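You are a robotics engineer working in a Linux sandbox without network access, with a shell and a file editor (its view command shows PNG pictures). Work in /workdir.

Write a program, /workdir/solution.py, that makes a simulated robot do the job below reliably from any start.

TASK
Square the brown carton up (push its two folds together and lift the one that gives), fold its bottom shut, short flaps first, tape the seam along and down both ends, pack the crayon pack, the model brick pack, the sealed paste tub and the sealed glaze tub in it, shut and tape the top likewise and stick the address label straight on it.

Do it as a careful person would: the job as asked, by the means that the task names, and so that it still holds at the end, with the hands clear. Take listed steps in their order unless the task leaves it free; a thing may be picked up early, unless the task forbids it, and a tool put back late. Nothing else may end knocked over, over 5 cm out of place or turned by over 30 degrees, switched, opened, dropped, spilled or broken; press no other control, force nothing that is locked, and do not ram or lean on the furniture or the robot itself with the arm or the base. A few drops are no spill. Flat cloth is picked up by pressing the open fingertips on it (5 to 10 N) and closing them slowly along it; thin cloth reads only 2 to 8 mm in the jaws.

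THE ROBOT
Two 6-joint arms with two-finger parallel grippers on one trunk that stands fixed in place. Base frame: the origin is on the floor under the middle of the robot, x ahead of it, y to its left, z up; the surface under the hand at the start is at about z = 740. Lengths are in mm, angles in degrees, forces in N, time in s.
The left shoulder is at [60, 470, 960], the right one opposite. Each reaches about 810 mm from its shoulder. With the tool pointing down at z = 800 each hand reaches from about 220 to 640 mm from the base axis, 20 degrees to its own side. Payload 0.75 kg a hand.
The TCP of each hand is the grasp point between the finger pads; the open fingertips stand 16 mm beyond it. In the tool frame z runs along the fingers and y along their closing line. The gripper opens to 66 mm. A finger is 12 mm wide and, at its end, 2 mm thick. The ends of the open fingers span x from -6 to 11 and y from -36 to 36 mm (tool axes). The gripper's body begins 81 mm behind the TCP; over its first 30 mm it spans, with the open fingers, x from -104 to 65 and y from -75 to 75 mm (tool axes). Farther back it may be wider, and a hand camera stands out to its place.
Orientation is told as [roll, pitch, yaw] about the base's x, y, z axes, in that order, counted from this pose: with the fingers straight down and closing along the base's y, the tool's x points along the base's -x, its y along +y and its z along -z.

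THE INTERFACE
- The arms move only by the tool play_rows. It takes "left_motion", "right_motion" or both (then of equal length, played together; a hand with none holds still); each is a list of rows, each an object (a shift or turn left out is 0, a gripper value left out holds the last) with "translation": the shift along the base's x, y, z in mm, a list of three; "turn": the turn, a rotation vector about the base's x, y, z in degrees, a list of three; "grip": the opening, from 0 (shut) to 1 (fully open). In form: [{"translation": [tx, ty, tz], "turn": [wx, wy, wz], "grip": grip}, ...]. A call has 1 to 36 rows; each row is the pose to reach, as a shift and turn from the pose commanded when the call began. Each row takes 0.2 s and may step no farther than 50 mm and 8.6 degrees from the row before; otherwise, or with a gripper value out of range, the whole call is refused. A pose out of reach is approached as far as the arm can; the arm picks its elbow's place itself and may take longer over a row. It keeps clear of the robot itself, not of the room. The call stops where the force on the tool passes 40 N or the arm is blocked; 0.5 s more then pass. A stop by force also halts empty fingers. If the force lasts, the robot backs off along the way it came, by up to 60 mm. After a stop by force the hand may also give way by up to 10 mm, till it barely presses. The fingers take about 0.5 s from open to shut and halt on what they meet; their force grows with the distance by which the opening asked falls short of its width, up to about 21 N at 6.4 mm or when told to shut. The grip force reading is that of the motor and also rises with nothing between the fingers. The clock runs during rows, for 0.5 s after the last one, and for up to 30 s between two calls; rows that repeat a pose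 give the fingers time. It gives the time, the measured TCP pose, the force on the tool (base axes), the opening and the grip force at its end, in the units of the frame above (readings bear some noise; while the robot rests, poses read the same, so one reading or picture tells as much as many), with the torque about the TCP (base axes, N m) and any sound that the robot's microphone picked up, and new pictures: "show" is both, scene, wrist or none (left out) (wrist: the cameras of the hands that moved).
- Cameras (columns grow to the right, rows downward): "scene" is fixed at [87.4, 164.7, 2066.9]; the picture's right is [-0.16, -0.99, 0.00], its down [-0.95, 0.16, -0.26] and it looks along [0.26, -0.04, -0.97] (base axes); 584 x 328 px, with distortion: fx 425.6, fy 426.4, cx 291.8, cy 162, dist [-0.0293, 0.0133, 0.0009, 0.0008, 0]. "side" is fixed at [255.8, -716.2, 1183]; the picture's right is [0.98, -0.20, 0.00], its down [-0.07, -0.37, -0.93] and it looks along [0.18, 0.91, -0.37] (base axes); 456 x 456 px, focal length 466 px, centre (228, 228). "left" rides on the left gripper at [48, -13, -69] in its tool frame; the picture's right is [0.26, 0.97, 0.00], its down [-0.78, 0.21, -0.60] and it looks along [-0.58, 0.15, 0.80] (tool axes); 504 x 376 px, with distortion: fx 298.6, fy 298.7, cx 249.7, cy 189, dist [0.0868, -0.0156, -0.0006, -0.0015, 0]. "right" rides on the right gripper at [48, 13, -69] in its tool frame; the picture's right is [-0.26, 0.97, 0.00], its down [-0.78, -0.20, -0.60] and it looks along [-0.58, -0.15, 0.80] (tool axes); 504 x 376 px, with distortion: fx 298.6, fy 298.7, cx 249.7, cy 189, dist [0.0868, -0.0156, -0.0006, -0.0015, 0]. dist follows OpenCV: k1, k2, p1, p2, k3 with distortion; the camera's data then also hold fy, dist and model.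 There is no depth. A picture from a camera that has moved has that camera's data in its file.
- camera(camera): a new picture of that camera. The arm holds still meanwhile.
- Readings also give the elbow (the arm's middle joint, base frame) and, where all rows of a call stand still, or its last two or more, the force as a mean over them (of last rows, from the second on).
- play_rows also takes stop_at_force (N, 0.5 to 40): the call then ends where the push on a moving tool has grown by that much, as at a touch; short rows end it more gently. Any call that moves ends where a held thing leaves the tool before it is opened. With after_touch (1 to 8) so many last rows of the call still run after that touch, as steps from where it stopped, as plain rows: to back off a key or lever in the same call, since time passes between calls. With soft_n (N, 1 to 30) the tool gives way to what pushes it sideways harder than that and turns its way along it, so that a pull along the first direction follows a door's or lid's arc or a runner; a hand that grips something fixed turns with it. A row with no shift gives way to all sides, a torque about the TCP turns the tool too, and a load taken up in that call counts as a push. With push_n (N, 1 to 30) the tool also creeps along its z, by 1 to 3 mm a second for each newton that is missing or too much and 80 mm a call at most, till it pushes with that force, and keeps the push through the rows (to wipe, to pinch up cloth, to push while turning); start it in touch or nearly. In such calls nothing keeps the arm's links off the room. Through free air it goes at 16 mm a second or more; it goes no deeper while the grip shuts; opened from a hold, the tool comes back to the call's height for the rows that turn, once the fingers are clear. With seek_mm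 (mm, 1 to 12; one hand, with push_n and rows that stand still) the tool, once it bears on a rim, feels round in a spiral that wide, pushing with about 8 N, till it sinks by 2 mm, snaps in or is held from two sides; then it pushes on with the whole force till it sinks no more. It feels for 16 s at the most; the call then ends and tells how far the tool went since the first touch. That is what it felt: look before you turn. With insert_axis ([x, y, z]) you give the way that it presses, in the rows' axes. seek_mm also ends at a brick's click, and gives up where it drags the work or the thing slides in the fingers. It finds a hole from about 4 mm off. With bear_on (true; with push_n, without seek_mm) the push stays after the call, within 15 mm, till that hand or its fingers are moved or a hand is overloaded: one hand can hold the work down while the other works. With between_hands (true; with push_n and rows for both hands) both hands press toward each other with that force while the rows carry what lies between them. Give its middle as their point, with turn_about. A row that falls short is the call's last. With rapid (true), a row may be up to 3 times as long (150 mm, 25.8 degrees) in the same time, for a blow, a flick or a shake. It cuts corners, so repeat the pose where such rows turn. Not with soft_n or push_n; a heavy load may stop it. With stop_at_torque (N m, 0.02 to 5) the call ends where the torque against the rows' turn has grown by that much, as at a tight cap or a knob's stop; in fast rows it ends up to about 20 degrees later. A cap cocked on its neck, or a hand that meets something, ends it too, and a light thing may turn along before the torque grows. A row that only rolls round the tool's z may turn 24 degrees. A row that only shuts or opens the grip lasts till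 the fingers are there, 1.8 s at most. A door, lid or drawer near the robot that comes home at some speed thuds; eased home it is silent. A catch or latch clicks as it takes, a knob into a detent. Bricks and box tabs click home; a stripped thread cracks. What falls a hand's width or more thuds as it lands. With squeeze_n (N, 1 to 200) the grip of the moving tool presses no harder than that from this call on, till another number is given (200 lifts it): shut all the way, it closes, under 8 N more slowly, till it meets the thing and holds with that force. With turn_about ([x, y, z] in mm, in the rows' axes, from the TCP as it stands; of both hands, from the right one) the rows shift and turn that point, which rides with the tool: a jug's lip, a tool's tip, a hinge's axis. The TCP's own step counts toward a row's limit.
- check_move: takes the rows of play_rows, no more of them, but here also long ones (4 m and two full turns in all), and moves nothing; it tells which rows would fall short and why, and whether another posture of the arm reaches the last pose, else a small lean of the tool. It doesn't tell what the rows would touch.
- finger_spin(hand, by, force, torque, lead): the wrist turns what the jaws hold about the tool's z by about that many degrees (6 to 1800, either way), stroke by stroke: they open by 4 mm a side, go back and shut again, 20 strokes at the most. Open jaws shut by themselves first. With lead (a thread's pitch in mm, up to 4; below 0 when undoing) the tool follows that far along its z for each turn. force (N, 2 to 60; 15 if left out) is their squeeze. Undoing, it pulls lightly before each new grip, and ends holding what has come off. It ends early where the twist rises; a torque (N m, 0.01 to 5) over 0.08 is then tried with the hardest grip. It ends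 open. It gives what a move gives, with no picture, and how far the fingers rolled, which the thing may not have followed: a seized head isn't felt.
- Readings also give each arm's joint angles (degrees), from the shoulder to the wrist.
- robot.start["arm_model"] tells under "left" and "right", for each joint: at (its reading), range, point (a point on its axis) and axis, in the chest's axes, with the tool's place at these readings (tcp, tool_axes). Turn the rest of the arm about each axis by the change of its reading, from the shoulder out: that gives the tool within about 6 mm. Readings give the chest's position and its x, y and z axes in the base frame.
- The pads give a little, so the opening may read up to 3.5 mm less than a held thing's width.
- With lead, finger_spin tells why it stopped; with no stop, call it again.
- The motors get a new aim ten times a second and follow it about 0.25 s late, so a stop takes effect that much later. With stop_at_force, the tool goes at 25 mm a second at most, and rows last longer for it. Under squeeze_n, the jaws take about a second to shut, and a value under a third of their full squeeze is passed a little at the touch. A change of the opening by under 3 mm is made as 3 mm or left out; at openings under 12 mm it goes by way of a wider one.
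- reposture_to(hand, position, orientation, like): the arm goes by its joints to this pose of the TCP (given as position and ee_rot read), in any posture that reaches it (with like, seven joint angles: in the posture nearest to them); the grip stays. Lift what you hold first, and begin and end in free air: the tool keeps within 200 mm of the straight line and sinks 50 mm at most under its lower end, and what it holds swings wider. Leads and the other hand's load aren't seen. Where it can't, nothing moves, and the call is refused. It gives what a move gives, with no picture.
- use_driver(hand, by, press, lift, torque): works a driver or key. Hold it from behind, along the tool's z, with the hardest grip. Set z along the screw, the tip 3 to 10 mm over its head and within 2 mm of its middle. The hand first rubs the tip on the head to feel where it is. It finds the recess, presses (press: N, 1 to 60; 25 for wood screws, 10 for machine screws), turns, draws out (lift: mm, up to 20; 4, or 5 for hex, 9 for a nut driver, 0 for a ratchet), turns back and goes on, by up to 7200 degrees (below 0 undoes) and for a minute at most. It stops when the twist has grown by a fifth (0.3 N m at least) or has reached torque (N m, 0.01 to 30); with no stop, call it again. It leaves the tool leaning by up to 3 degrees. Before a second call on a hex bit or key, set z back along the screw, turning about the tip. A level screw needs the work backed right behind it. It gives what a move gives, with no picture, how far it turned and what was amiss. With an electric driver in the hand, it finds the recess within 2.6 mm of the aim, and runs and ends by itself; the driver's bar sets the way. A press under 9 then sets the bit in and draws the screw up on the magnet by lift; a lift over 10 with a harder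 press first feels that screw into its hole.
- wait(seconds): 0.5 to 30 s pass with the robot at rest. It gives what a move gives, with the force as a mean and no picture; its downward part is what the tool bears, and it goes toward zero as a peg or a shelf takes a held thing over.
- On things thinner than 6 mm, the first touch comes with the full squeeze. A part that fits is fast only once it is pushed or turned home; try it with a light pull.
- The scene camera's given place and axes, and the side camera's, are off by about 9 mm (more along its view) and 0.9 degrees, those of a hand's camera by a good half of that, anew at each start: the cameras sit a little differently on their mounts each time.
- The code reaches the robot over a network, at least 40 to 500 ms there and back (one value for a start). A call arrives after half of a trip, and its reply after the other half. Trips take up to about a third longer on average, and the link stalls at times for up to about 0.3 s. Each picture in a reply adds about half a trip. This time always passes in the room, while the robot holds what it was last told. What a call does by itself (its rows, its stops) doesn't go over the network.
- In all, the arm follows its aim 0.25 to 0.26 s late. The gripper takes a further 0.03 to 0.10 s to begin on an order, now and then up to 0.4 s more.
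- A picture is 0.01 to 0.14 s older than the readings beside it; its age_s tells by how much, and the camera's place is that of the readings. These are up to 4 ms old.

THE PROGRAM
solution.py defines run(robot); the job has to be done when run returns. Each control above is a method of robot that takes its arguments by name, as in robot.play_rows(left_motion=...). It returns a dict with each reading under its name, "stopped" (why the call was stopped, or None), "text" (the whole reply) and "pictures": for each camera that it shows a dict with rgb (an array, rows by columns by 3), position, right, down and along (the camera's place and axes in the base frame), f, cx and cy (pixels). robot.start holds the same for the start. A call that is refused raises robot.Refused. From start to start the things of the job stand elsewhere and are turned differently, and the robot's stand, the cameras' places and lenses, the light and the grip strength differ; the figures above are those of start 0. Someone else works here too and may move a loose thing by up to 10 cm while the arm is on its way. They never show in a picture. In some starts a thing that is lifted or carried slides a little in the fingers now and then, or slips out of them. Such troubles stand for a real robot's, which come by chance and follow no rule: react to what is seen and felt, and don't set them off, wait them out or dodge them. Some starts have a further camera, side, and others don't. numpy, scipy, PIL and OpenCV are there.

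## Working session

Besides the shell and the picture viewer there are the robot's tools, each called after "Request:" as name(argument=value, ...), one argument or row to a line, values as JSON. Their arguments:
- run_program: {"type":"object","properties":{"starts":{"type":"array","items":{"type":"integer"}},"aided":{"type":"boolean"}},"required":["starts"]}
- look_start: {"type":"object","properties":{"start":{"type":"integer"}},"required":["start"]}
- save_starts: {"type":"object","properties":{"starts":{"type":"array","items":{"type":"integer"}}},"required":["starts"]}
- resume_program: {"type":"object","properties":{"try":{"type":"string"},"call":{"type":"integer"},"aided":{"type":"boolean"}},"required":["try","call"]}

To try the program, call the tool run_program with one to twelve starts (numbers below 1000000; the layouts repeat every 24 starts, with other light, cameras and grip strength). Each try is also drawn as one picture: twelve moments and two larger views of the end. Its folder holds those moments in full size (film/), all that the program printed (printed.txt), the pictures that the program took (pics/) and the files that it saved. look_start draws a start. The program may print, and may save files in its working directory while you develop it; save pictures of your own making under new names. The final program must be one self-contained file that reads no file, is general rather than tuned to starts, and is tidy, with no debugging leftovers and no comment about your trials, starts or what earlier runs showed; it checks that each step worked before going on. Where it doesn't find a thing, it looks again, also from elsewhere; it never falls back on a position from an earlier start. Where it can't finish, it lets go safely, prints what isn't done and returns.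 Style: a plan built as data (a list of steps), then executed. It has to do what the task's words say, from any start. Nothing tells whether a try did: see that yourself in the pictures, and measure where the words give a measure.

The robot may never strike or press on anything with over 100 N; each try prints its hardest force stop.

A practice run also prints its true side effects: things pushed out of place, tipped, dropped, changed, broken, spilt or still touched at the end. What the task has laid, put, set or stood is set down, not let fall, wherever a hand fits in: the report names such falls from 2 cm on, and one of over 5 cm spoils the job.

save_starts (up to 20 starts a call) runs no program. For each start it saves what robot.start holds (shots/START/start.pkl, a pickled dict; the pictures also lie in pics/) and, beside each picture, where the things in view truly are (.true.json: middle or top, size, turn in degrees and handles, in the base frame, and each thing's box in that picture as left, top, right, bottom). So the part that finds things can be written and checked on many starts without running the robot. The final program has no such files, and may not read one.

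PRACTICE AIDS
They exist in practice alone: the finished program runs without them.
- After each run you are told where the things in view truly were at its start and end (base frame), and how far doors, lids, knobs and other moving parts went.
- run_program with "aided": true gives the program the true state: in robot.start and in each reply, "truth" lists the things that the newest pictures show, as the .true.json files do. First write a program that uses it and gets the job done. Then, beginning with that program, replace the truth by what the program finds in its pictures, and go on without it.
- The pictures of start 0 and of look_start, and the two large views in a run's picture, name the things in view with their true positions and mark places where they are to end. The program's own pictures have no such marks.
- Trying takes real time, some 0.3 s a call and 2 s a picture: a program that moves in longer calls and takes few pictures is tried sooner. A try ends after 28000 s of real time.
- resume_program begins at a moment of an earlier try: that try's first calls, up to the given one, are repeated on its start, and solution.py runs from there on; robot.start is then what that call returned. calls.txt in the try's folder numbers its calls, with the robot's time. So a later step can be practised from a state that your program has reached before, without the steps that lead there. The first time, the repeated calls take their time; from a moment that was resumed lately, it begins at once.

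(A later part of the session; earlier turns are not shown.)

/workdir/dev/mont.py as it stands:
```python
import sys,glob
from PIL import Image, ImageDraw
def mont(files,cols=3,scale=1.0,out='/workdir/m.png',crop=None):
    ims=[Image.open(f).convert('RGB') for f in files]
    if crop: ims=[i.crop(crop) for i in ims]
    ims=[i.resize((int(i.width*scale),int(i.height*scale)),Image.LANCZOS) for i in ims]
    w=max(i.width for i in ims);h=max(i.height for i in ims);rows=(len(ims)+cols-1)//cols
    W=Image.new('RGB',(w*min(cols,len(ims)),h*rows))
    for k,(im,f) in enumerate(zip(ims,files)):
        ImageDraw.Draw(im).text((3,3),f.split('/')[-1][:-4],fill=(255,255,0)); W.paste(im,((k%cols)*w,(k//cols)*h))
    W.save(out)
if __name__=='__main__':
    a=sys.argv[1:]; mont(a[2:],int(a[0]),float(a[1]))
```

```bash
cd /workdir; cat solution.py; ls runs | tail -5; wc -l dev/*.py
```

```text
import sys; sys.path.insert(0,'/workdir/dev')
from dbg import *
def run(robot):
    b=Dev(robot); b.box=stand(416,-127,90,24,True); b.fixed=fixed22(); L,R=b.arms; b.fixed['board']=Block(Pose([350,250,744]),[170,200,8]); b.box.flaps.update({('back','top'):90,('front','top'):90,('left','top'):90,('right','top'):90})
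    hold_gun(b); c=sq(b.ct('start','scene','side')); az=azim(c.pose.R[:,0]); t=c.pose.R[:,0]; n=np.cross(t,Z); mid=c.pose.p+Z*52.3
    g=true_grip(b); R.point=g.inv().p; P=lambda s,z,l:gunpose(mid+t*s+Z*z,az,l)@g; W=125.3; b.gx=np.zeros(4)
    R.force=-Z*8; b.sync(R,R.ik(P(-16,12,0),R.q))
    def st(tag):
        s=b.sounds; gg,x=true_grip2(b) if hasattr(robot,'camera') else (g,0); p=(R.pose@g.inv()).p-mid; G=R.pose@gg.inv(); k=G.p-mid
        say(tag,'s %.0f n %.0f z %.1f | %.0f %.1f lean %.0f'%(p@t,p@n,p[2],k@t,k[2],np.degrees(np.arctan2(-G.R[:,0]@t,-G.R[2,0]))),'pry %.0f gap %.1f tau %.2f'%(b.gx[3],R.gap,tau6(b) if hasattr(robot,'camera') else 0),s.replace('heard: ',' ')); return p@t
    s=-16
    for l in(-8,-16,-22,-28,-34,-40,-46,-52,-58,-64):
        s+=7; b.move({R:P(s,12,l)},speed=20,spin=10,forces={R:-Z*min(8,720/(-185*np.sin(np.radians(l))+33))}); st('s%d l%d'%(s,l))
        if l in(-28,-46): b.cam('left','l%d'%l)
    b.move({R:P(s,40,l)},forces={R:0*Z}); st('up'); b.cam('side','up')
059_start22
060_start22
061_start22
062_start22
063_start22
   15 dev/an_err.py
   36 dev/an_err2.py
   15 dev/an_fr2.py
   17 dev/an_fric.py
   23 dev/an_pack.py
   52 dev/an_tape.py
  290 dev/arm.py
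   27 dev/carton.py
    7 dev/crop.py
  436 dev/dbg.py
   21 dev/dry.py
   30 dev/exp_cal.py
   61 dev/fit_finger.py
   66 dev/fit_flat.py
   29 dev/lay.py
  178 dev/lib0.py
   17 dev/mkcal.py
   13 dev/mont.py
   26 dev/rect.py
   17 dev/top.py
   24 dev/vis0.py
  103 dev/world.py
 1503 total
```

Request:
resume_program(
  try="061_start22",
  call=872,
  aided=true,
)

```text
start 22: the program ran to its end; ended at 1413 s after 34 calls; force stops 2, the hardest at 40 N; side effects: tape gun is still touched; picture: runs/064_start22/film.png
truly, at the start (base frame, mm): crayon pack middle [305.0, 290.0, 758.0], turned -90.0 degrees; brown carton inside top [350.0, -10.0, 818.0], turned -90.0 degrees; model brick pack middle [395.0, 200.0, 765.0], turned -90.0 degrees; sealed paste tub middle [395.0, 310.0, 768.0], turned -90.0 degrees; sealed glaze tub middle [305.0, 182.0, 767.0], turned -90.0 degrees; address label middle [529.0, 245.0, 815.0], turned -90.0 degrees; label feeder middle [555.0, 245.0, 777.0], turned -90.0 degrees; brown carton left bottom flap middle [310.0, 25.0, 748.0], turned to 0.0 degrees (shut 90.0, open 0.0); brown carton front bottom flap middle [306.0, -10.0, 742.0], turned to 0.0 degrees (shut 90.0, open 0.0); brown carton left wall middle [395.0, 25.0, 748.0], turned to 2.0 degrees (shut 90.0, open 0.0); order parts board middle [350.0, 250.0, 744.0], turned -90.0 degrees; brown carton back wall middle [395.0, -160.0, 751.0], turned to 178.0 degrees (shut 90.0, open 0.0); brown carton back bottom flap middle [306.0, -160.0, 751.0], turned to 0.0 degrees (shut 90.0, open 0.0); brown carton left top flap middle [480.0, 25.0, 748.0], turned to 0.0 degrees (shut 90.0, open 0.0); brown carton front top flap middle [484.0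, -10.0, 742.0], turned to 0.0 degrees (shut 90.0, open 0.0); brown carton right bottom flap middle [310.0, -195.0, 744.0], turned to -0.0 degrees (shut 90.0, open 0.0)
truly, at the end (base frame, mm): brown carton middle [477.0, -84.0, 792.0], turned -68.0 degrees; crayon pack middle [305.0, 288.0, 758.0], turned -91.0 degrees; address label middle [529.0, 245.0, 815.0], turned -90.0 degrees; brown carton left top flap middle [375.0, -42.0, 839.0], turned to 90.9 degrees (shut 90.0, open 0.0); brown carton back top flap middle [368.0, -122.0, 843.0], turned to 90.3 degrees (shut 90.0, open 0.0); brown carton front top flap middle [442.0, -98.0, 843.0], turned to 90.4 degrees (shut 90.0, open 0.0); red tape gun middle [459.0, -226.0, 921.0], turned 122.0 degrees; brown carton left wall middle [362.0, -6.0, 792.0], turned to 92.4 degrees (shut 90.0, open 0.0); brown carton back wall middle [332.0, -136.0, 792.0], turned to 87.6 degrees (shut 90.0, open 0.0); brown carton right top flap middle [434.0, -178.0, 837.0], turned to 93.5 degrees (shut 90.0, open 0.0); brown carton front bottom flap middle [441.0, -98.0, 742.0], turned to 90.0 degrees (shut 90.0, open 0.0); brown carton right wall middle [447.0, -213.0, 792.0], turned to 92.4 degrees (shut 90.0, open 0.0); order parts board middle [350.0, 250.0, 744.0], turned -90.0 degrees; carton leaflet middle [755.0, -85.0, 873.0], turned -90.0 degrees; label feeder middle [555.0, 245.0, 777.0], turned -90.0 degrees
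truly, parts that move: brown carton left bottom flap turns from 90 (shut) to 0 (open) degrees: 0 at the start, 0 to 0 on the way, 0 at the end; brown carton front bottom flap turns from 90 (shut) to 0 (open) degrees: 0 at the start, 0 to 90.1 on the way, 90 at the end; brown carton left wall turns from 90 (shut) to 0 (open) degrees: 2 at the start, 2 to 92.4 on the way, 92.4 at the end; brown carton back wall turns from 90 (shut) to 0 (open) degrees: 178 at the start, 87.6 to 178 on the way, 87.6 at the end; brown carton back bottom flap turns from 90 (shut) to 0 (open) degrees: 0 at the start, 0 to 0 on the way, 0 at the end; brown carton left top flap turns from 90 (shut) to 0 (open) degrees: 0 at the start, 0 to 91 on the way, 90.9 at the end; brown carton front top flap turns from 90 (shut) to 0 (open) degrees: 0 at the start, 0 to 90.4 on the way, 90.4 at the end; brown carton right bottom flap turns from 90 (shut) to 0 (open) degrees: -0 at the start, -0 to -0 on the way, -0 at the end
```

```bash
cd /workdir; cat dev/show.sh; dev/show.sh 3 0.9; cat runs/064_start22/printed.txt | tail
```

```text
#!/bin/bash
# show.sh cols scale [glob]
cd /workdir; D=$(ls -d runs/*start*|sort -V|tail -1); cut -c1-230 $D/log.txt | tail -${N:-50}; rm -f m.png; python3 dev/mont.py $1 $2 $D/${3:-v*.png} 2>/dev/null
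start t=1385 p [ 416.1 -126.9  792.3] x [-40.  92.  -0.] z [ -0.   0. 100.] open 92.4 lt=91 lb=90? rt=94 rb=90? bt=90 bb=90? ft=90 fb=90 rms 0.3
  grip [-0.8  3.2  1.2] res 0.3 roller [ 417.  -144.2  856. ]
s-9 l-8 s -16 n -1 z 10.9 | -16 10.7 lean -6 pry -0 gap 21.9 tau -0.21 
s-2 l-16 s -9 n 1 z 10.4 | -9 10.5 lean -14 pry 0 gap 21.9 tau -0.44 
s5 l-22 s -3 n 1 z 10.1 | -2 10.6 lean -21 pry 0 gap 21.9 tau -0.54  rip
s12 l-28 s -4 n 3 z 10.0 | -2 11.4 lean -26 pry 1 gap 21.9 tau -0.32 
s19 l-34 s -3 n 7 z 10.6 | -1 12.4 lean -32 pry 1 gap 21.9 tau -0.24 
s26 l-40 s 8 n 8 z 10.8 | 10 13.2 lean -39 pry 1 gap 21.9 tau -0.43 
s33 l-46 s 16 n 10 z 13.7 | 15 12.6 lean -41 pry -0 gap 21.9 tau 0.05 
s40 l-52 s 17 n 17 z 27.8 | 14 25.8 lean -48 pry -1 gap 21.9 tau -0.04 
!! STOP stopped in row 6 (right hand): the force on the tool passed its limit at 40 N (the readings are from after the stop); the commanded pose is now the measured one
s47 l-58 s 14 n 27 z 41.6 | 10 39.0 lean -54 pry -1 gap 21.9 tau -0.00 
!! STOP stopped in row 14 (right hand): the force on the tool passed its limit at 40 N (the readings are from after the stop); the commanded pose is now the measured one
s54 l-64 s 9 n 33 z 55.7 | 8 57.1 lean -63 pry 1 gap 21.9 tau 0.00 
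up s 44 n 10 z 61.9 | 39 61.1 lean -65 pry -1 gap 21.9 tau -0.19 
```

View /workdir/m.png

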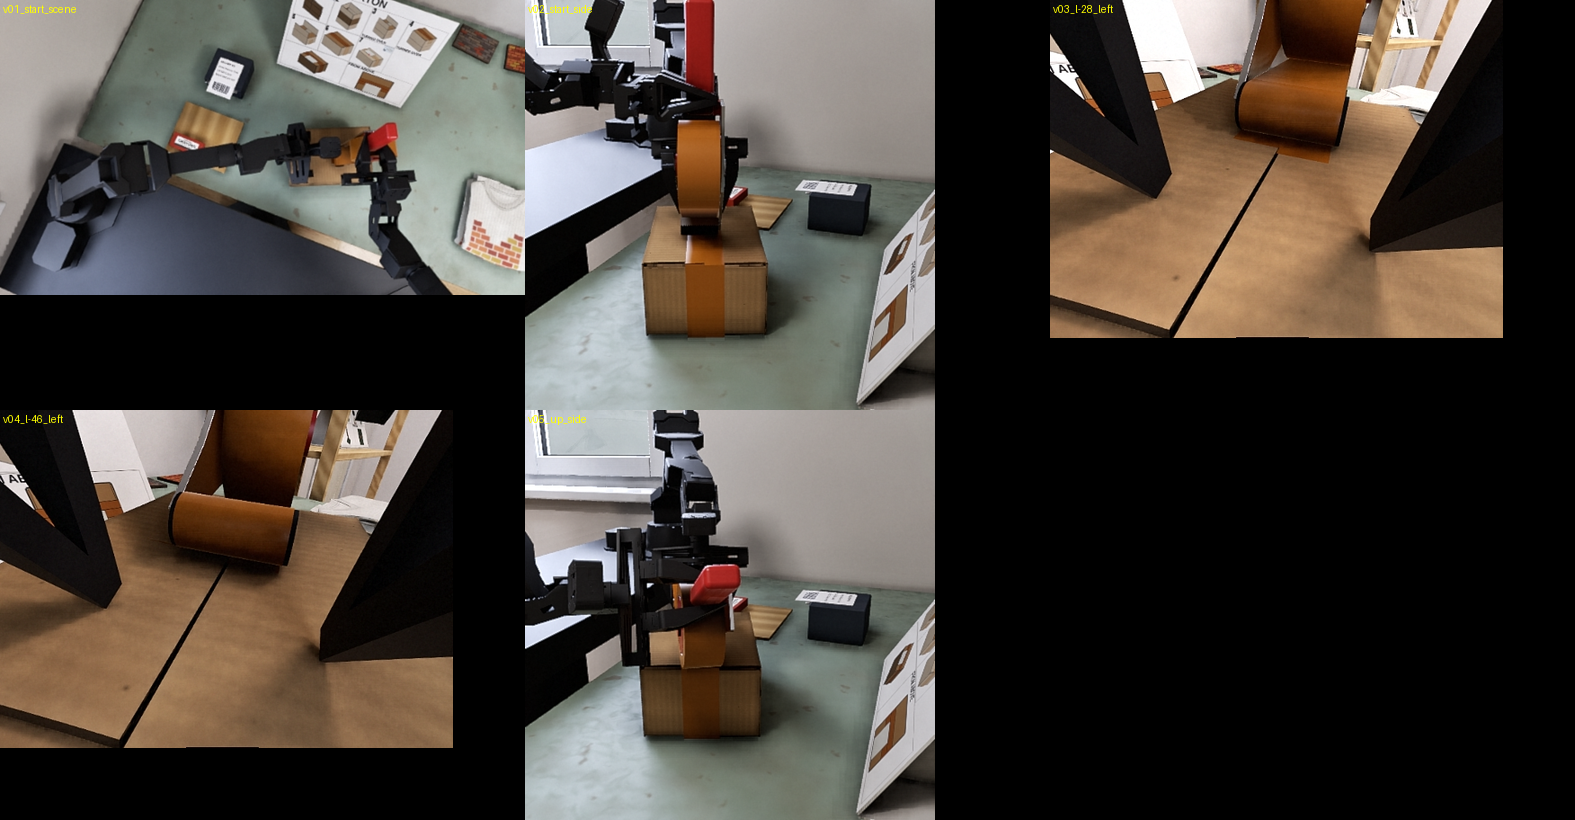

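```bash
cd /workdir
cut -c1-170 runs/062_start22/log.txt; cat runs/062_start22/solution.py; cat dev/an_tape.py
```

```text
start t=1385 p [ 416.1 -126.9  792.3] x [-40.  92.  -0.] z [ -0.   0. 100.] open 92.4 lt=91 lb=90? rt=94 rb=90? bt=90 bb=90? ft=90 fb=90 rms 0.3
  grip [-0.8  3.2  1.2] res 0.3 roller [ 417.  -144.2  856. ]
  travel l 3 [  32.   49.   61.   64.   71. -102.] [  38.   59.   52.   66.   65. -101.] clear 17 lane
!! STOP stopped in row 12 (left hand): the arm was blocked (hand on the other arm); the commanded pose is now the measured one
   off [-0.2  0.1 -0.4 -0.1  0.2  0.4]
held2 t=1411 p [ 416.2 -126.8  792.5] x [-40.  92.  -0.] z [  0.   0. 100.] open 92.4 lt=90 lb=90? rt=94 rb=90? bt=90 bb=90? ft=90 fb=90 rms 0.3
wait s -26 n 4 z 11 | -23 12 lean -3 pry 1 gap 21.9 tau -0.14 
s20 s 18 n -1 z 11 | 19 11 lean 8 pry 0 gap 21.9 tau -0.04  rip, rip, rip
s60 s 59 n 0 z 11 | 59 11 lean 14 pry 0 gap 21.9 tau 0.15  rip, rip
s90 s 91 n -0 z 10 | 89 11 lean 27 pry -1 gap 21.9 tau 0.46  rip, rip
s106 s 111 n -0 z 9 | 108 12 lean 34 pry -1 gap 21.9 tau 0.49 
edge s 129 n -8 z -4 | 127 -2 lean 32 pry -1 gap 21.9 tau 0.05 
z3 s 126 n -3 z -6 | 124 -5 lean 44 pry -1 gap 21.9 tau -0.51 
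z-8 s 118 n 1 z -2 | 125 -9 lean 54 pry 3 gap 22.3 tau -0.82  rip
z-22 s 118 n 2 z -3 | 126 -11 lean 59 pry 3 gap 22.3 tau -0.45 
z-40 s 117 n 3 z -9 | 122 -13 lean 64 pry 2 gap 22.1 tau 0.11 
z-58 s 115 n 3 z -16 | 115 -13 lean 69 pry -1 gap 21.9 tau 0.52 
down t=1441 p [ 421.3 -136.4  792.4] x [-42.  91.   0.] z [  0.   0. 100.] open 92.4 lt=91 lb=90? rt=94 rb=90? bt=90 bb=90? ft=90 fb=90 rms 0.3
l52 s 116 n 2 z -14 | 115 -12 lean 62 pry -1 gap 21.9 tau 0.65 
l47 s 116 n 3 z -13 | 115 -10 lean 57 pry -1 gap 21.9 tau 0.64 
l42 s 116 n 4 z -12 | 115 -9 lean 52 pry -1 gap 21.9 tau 0.53 
l37 s 117 n 5 z -11 | 115 -8 lean 47 pry -1 gap 21.9 tau 0.48 
l32 s 117 n 7 z -11 | 114 -6 lean 42 pry -2 gap 21.9 tau 0.46 
off s 136 n 3 z -24 | 114 -7 lean 48 pry -8 gap 23.5 tau 1.29 
  travel l 1 [  6.  10.  95.   2.  69. -27.] [  6.  10.  95.   2.  69. -27.] clear 146 bench
   off [-0.3  0.9 -0.7 -0.1  0.2 -0.1]
clear s 2 n -0 z 76 | 2 77 lean -0 pry -0 gap 21.9 tau -0.12  snap
  travel r 2 [   9.    8.  126.    4.   45. -167.] [   9.   20.  128.    4.   31. -167.] clear 70 back
   off [ 0.1  0.3 -0.2  0.1  0.3 -0.1]
  look cost 0
  travel l 1 [ 53.  30.  79.   1.  66. -40.] [ 53.  30.  79.   1.  66. -40.] clear 81 left
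   off [ 0.2  0.3 -0.1 -0.  -0.2 -0. ]
taped t=1495 p [ 421.5 -136.6  792.4] x [-42.  91.  -0.] z [ -0.  -0. 100.] open 92.3 lt=90 lb=90 rt=94 rb=90? bt=90 bb=90? ft=90 fb=90 rms 0.2
import sys; sys.path.insert(0,'/workdir/dev')
from dbg import *
def run(robot):
    b=Dev(robot); b.box=stand(416,-127,90,24,True); b.fixed=fixed22(); L,R=b.arms; b.fixed['board']=Block(Pose([350,250,744]),[170,200,8]); b.box.flaps.update({('back','top'):90,('front','top'):90,('left','top'):90,('right','top'):90})
    hold_gun(b); c=sq(b.ct('start','scene','side')); az=azim(c.pose.R[:,0]); t=c.pose.R[:,0]; n=np.cross(t,Z); mid=c.pose.p+Z*52.3
    g=true_grip(b); R.point=g.inv().p; P=lambda s,z,l:gunpose(mid+t*s+Z*z,az,l)@g; W=125.3; b.gx=np.zeros(4)
    R.force=-Z*12; b.sync(R,R.ik(P(-16,12,0),R.q)); L.force=-Z*20; b.sync(L,L.q)
    H2=lambda z,back=0:tipat(mid+t*55+n*56+Z*z,tilt(-106,62,0),7.7)@Pose([0,0,-back])
    def st(tag):
        s=b.sounds; gg,x=true_grip2(b) if hasattr(robot,'camera') else (g,0); p=(R.pose@g.inv()).p-mid; G=R.pose@gg.inv(); k=G.p-mid
        say(tag,'s %.0f n %.0f z %.0f | %.0f %.0f lean %.0f'%(p@t,p@n,p[2],k@t,k[2],np.degrees(np.arctan2(-G.R[:,0]@t,-G.R[2,0]))),'pry %.0f gap %.1f tau %.2f'%(b.gx[3],R.gap,tau6(b) if hasattr(robot,'camera') else 0),s.replace('heard: ',' ')); return p@t
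    b.move({L:L.target+(Z*40+t*10)},speed=40,forces={L:0*Z}); b.fixed['lane']=Block(Pose(mid+t*250+Z*60,rz(az)),[400,70,320])
    b.travel(L,[H2(25,70),H2(0)],gap=0); del b.fixed['lane']; b.move({L:H2(12)}); b.settle(L); b.move({L:H2(0)},speed=20,forces={L:-Z*20}); b.ct('held2','side'); st('wait')
    for s,l,f in((20,8,12),(60,15,12),(90,28,11),(106,35,10)): b.move({R:P(s,12,l)},speed=25,forces={R:t*1-Z*f}); st('s%d'%s)
    for s in range(114,135,4):
        b.move({R:P(s,12,36)},speed=15)
        if st('edge')>=118: break
    for z,l,F in((3,45,-t*3-Z*3),(-8,55,-t*8),(-22,58,-t*9),(-40,58,-t*9),(-58,58,-t*9)): b.move({R:P(W,z,l)},speed=20,forces={R:F}); st('z%d'%z)
    b.ct('down','side','scene')
    for l in (52,47,42,37,32):
        b.move({R:P(W,-58,l)},speed=20,spin=8,forces={R:-t*7}); s=b.sounds; st('l%d'%l)
        if 'snap' in s: break
    b.move({R:P(W+20,-55,l)},speed=30,forces={R:0*t}); st('off')
    b.move({L:H2(25,60)},speed=40,forces={L:0*Z}); b.travel(L,tipat([480,420,950],tilt(-30,10,0)))
    b.move({R:[P(W+15,30,30),P(0,80,0)]},speed=60); st('clear'); R.point=A([2.8,0,16])
    G=Pose([562.5,-445.5,769])@g; b.travel(R,[G+[0,0,80],G+[0,0,5]]); b.move({R:G+[0,0,20]},speed=50); b.move({R:G},speed=20); R.load=None; R.carried=np.zeros((0,4)); b.grip({R:50}); b.move({R:R.target+[0,0,110]}); b.fixed['gun']=fixed22()['gun']
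    w=mid+t*113.3-Z*25; b.look(L,w,w+t*130+n*20+Z*125,"wall",gap=66); b.ct('taped','side','scene')
import sys,itertools; sys.path.insert(0,'/workdir/dev')
from dbg import *
L,R=Arm('left'),Arm('right')
B=lambda c,s,yaw=0:Block(Pose(c,rz(yaw)),s)
FIX=dict(table=B([600,0,640],[1600,2000,200]),bench=B([-120,0,735],[600,2000,200]),items=B([370,230,764],[300,200,48]),feeder=B([560,245,778],[200,160,78]))
def grip(pitch,roll,a=378): return Pose([562.5,-445.5,769]).inv()@tipat([a,-412,744],ry(pitch)@DOWN@rz(roll))
def rpath(mid,az,g):
    t=rz(az)[:,0]; P=lambda s,z,l:gunpose(mid+t*s+Z*z,az,l)@g
    return [P(-150,-55,-30),P(-125,-55,-30),P(-125,0,-30),P(-113,12,0),P(-50,12,10),P(0,12,5),P(60,12,30),P(108,12,54),P(125,0,58),P(125,-35,58),P(125,-65,58),P(125,-65,38),P(145,-55,38)]
def dist(a,b): return (np.linalg.norm(a[0][:,None]-b[0],axis=2)-a[1][:,None]-b[1]).min()
def score(x,y,az,top,g,verbose=False):
    mid=A([x,y,top]); R.carried=np.column_stack([g.inv()(GUN_BALLS[:,:3]),GUN_BALLS[:,3]]); out=None
    t=rz(az)[:,0]; n=np.cross(t,Z)
    body=dict(box=Block(Pose([x,y,(top+740)/2],rz(az)),[226.6,156.6,top-740]))
    path=rpath(mid,az,g)
    try: cands=postures(R,path)
    except Unreachable: return None
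    for qs in cands:
        keys=[qs[0]]
        for p in path[1:]: keys.append(min(qs,key=lambda q:sum(R.fk(q).apart(p))))
        sp=Space(R,FIX,None,22); d=A([sp.distances(q) for q in keys]).min(0); rm=min(room(q) for q in qs)
        if rm<3 or d.min()<3: continue
        rb=[balls(R,q,22) for q in keys]; best=[]
        spl=Space(L,{**FIX,**body},None,0)
        for s,m,tl,a,ro in itertools.product((-30,0,30,60),(58,),(35,50,60,68),(-125,-115,-105,-95,-80),(0,180)):
            try: q=L.ik(tipat(mid+t*s+n*m,tilt(a,tl,ro)))
            except Unreachable: continue
            if room(q)<5: continue
            lb=balls(L,q,0); c=min(min(dist(lb,k) for k in rb[7:12]),spl.clearance(q,False)+10)
            best.append((c,s,m,tl,a,ro,q[2]))
        h2=max(best) if best else (-99,)
        best=[]
        for s,tl,ro in itertools.product((75,90),(10,20,30,40,50),(0,180)):
            try: q=L.ik(tipat(mid+t*s,tilt(az+180,tl,ro)))
            except Unreachable: continue
            if room(q)<5: continue
            lb=balls(L,q,66); best.append((min(dist(lb,k) for k in rb[:5]),s,tl,ro,q[2]))
        h1=max(best) if best else (-99,)
        r=(min(rm*2,d.min()+10,h2[0],h1[0],qs[:,2].min()-45),rm,qs[:,2].min(),np.abs(qs[:,4]).min(),d.min(),sp.names[d.argmin()],int(h1[0]),[int(v) for v in h2])
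        if out is None or r[0]>out[0]: out=r
    return out
if __name__=='__main__':
  for pitch,roll in eval(sys.argv[1]):
    g=grip(pitch,roll)
    for az in(105,112,120,127):
        res=[]
        for x in(380,410,440,470):
            for y in(-150,-120,-90,-60):
                a=score(x,y,az,844.7,g); b=a and score(x,y,az,918.7,g)
                if b: res.append((min(a[0],b[0]),x,y,a,b))
        for r in sorted(res,key=lambda r:-r[0])[:2]:
            print(pitch,roll,az,r[1:3],'%.0f'%r[0],*['| room %.0f J3 %.0f J5 %.0f %.0f %s %s %s'%k[1:] for k in r[3:]],flush=True)
```

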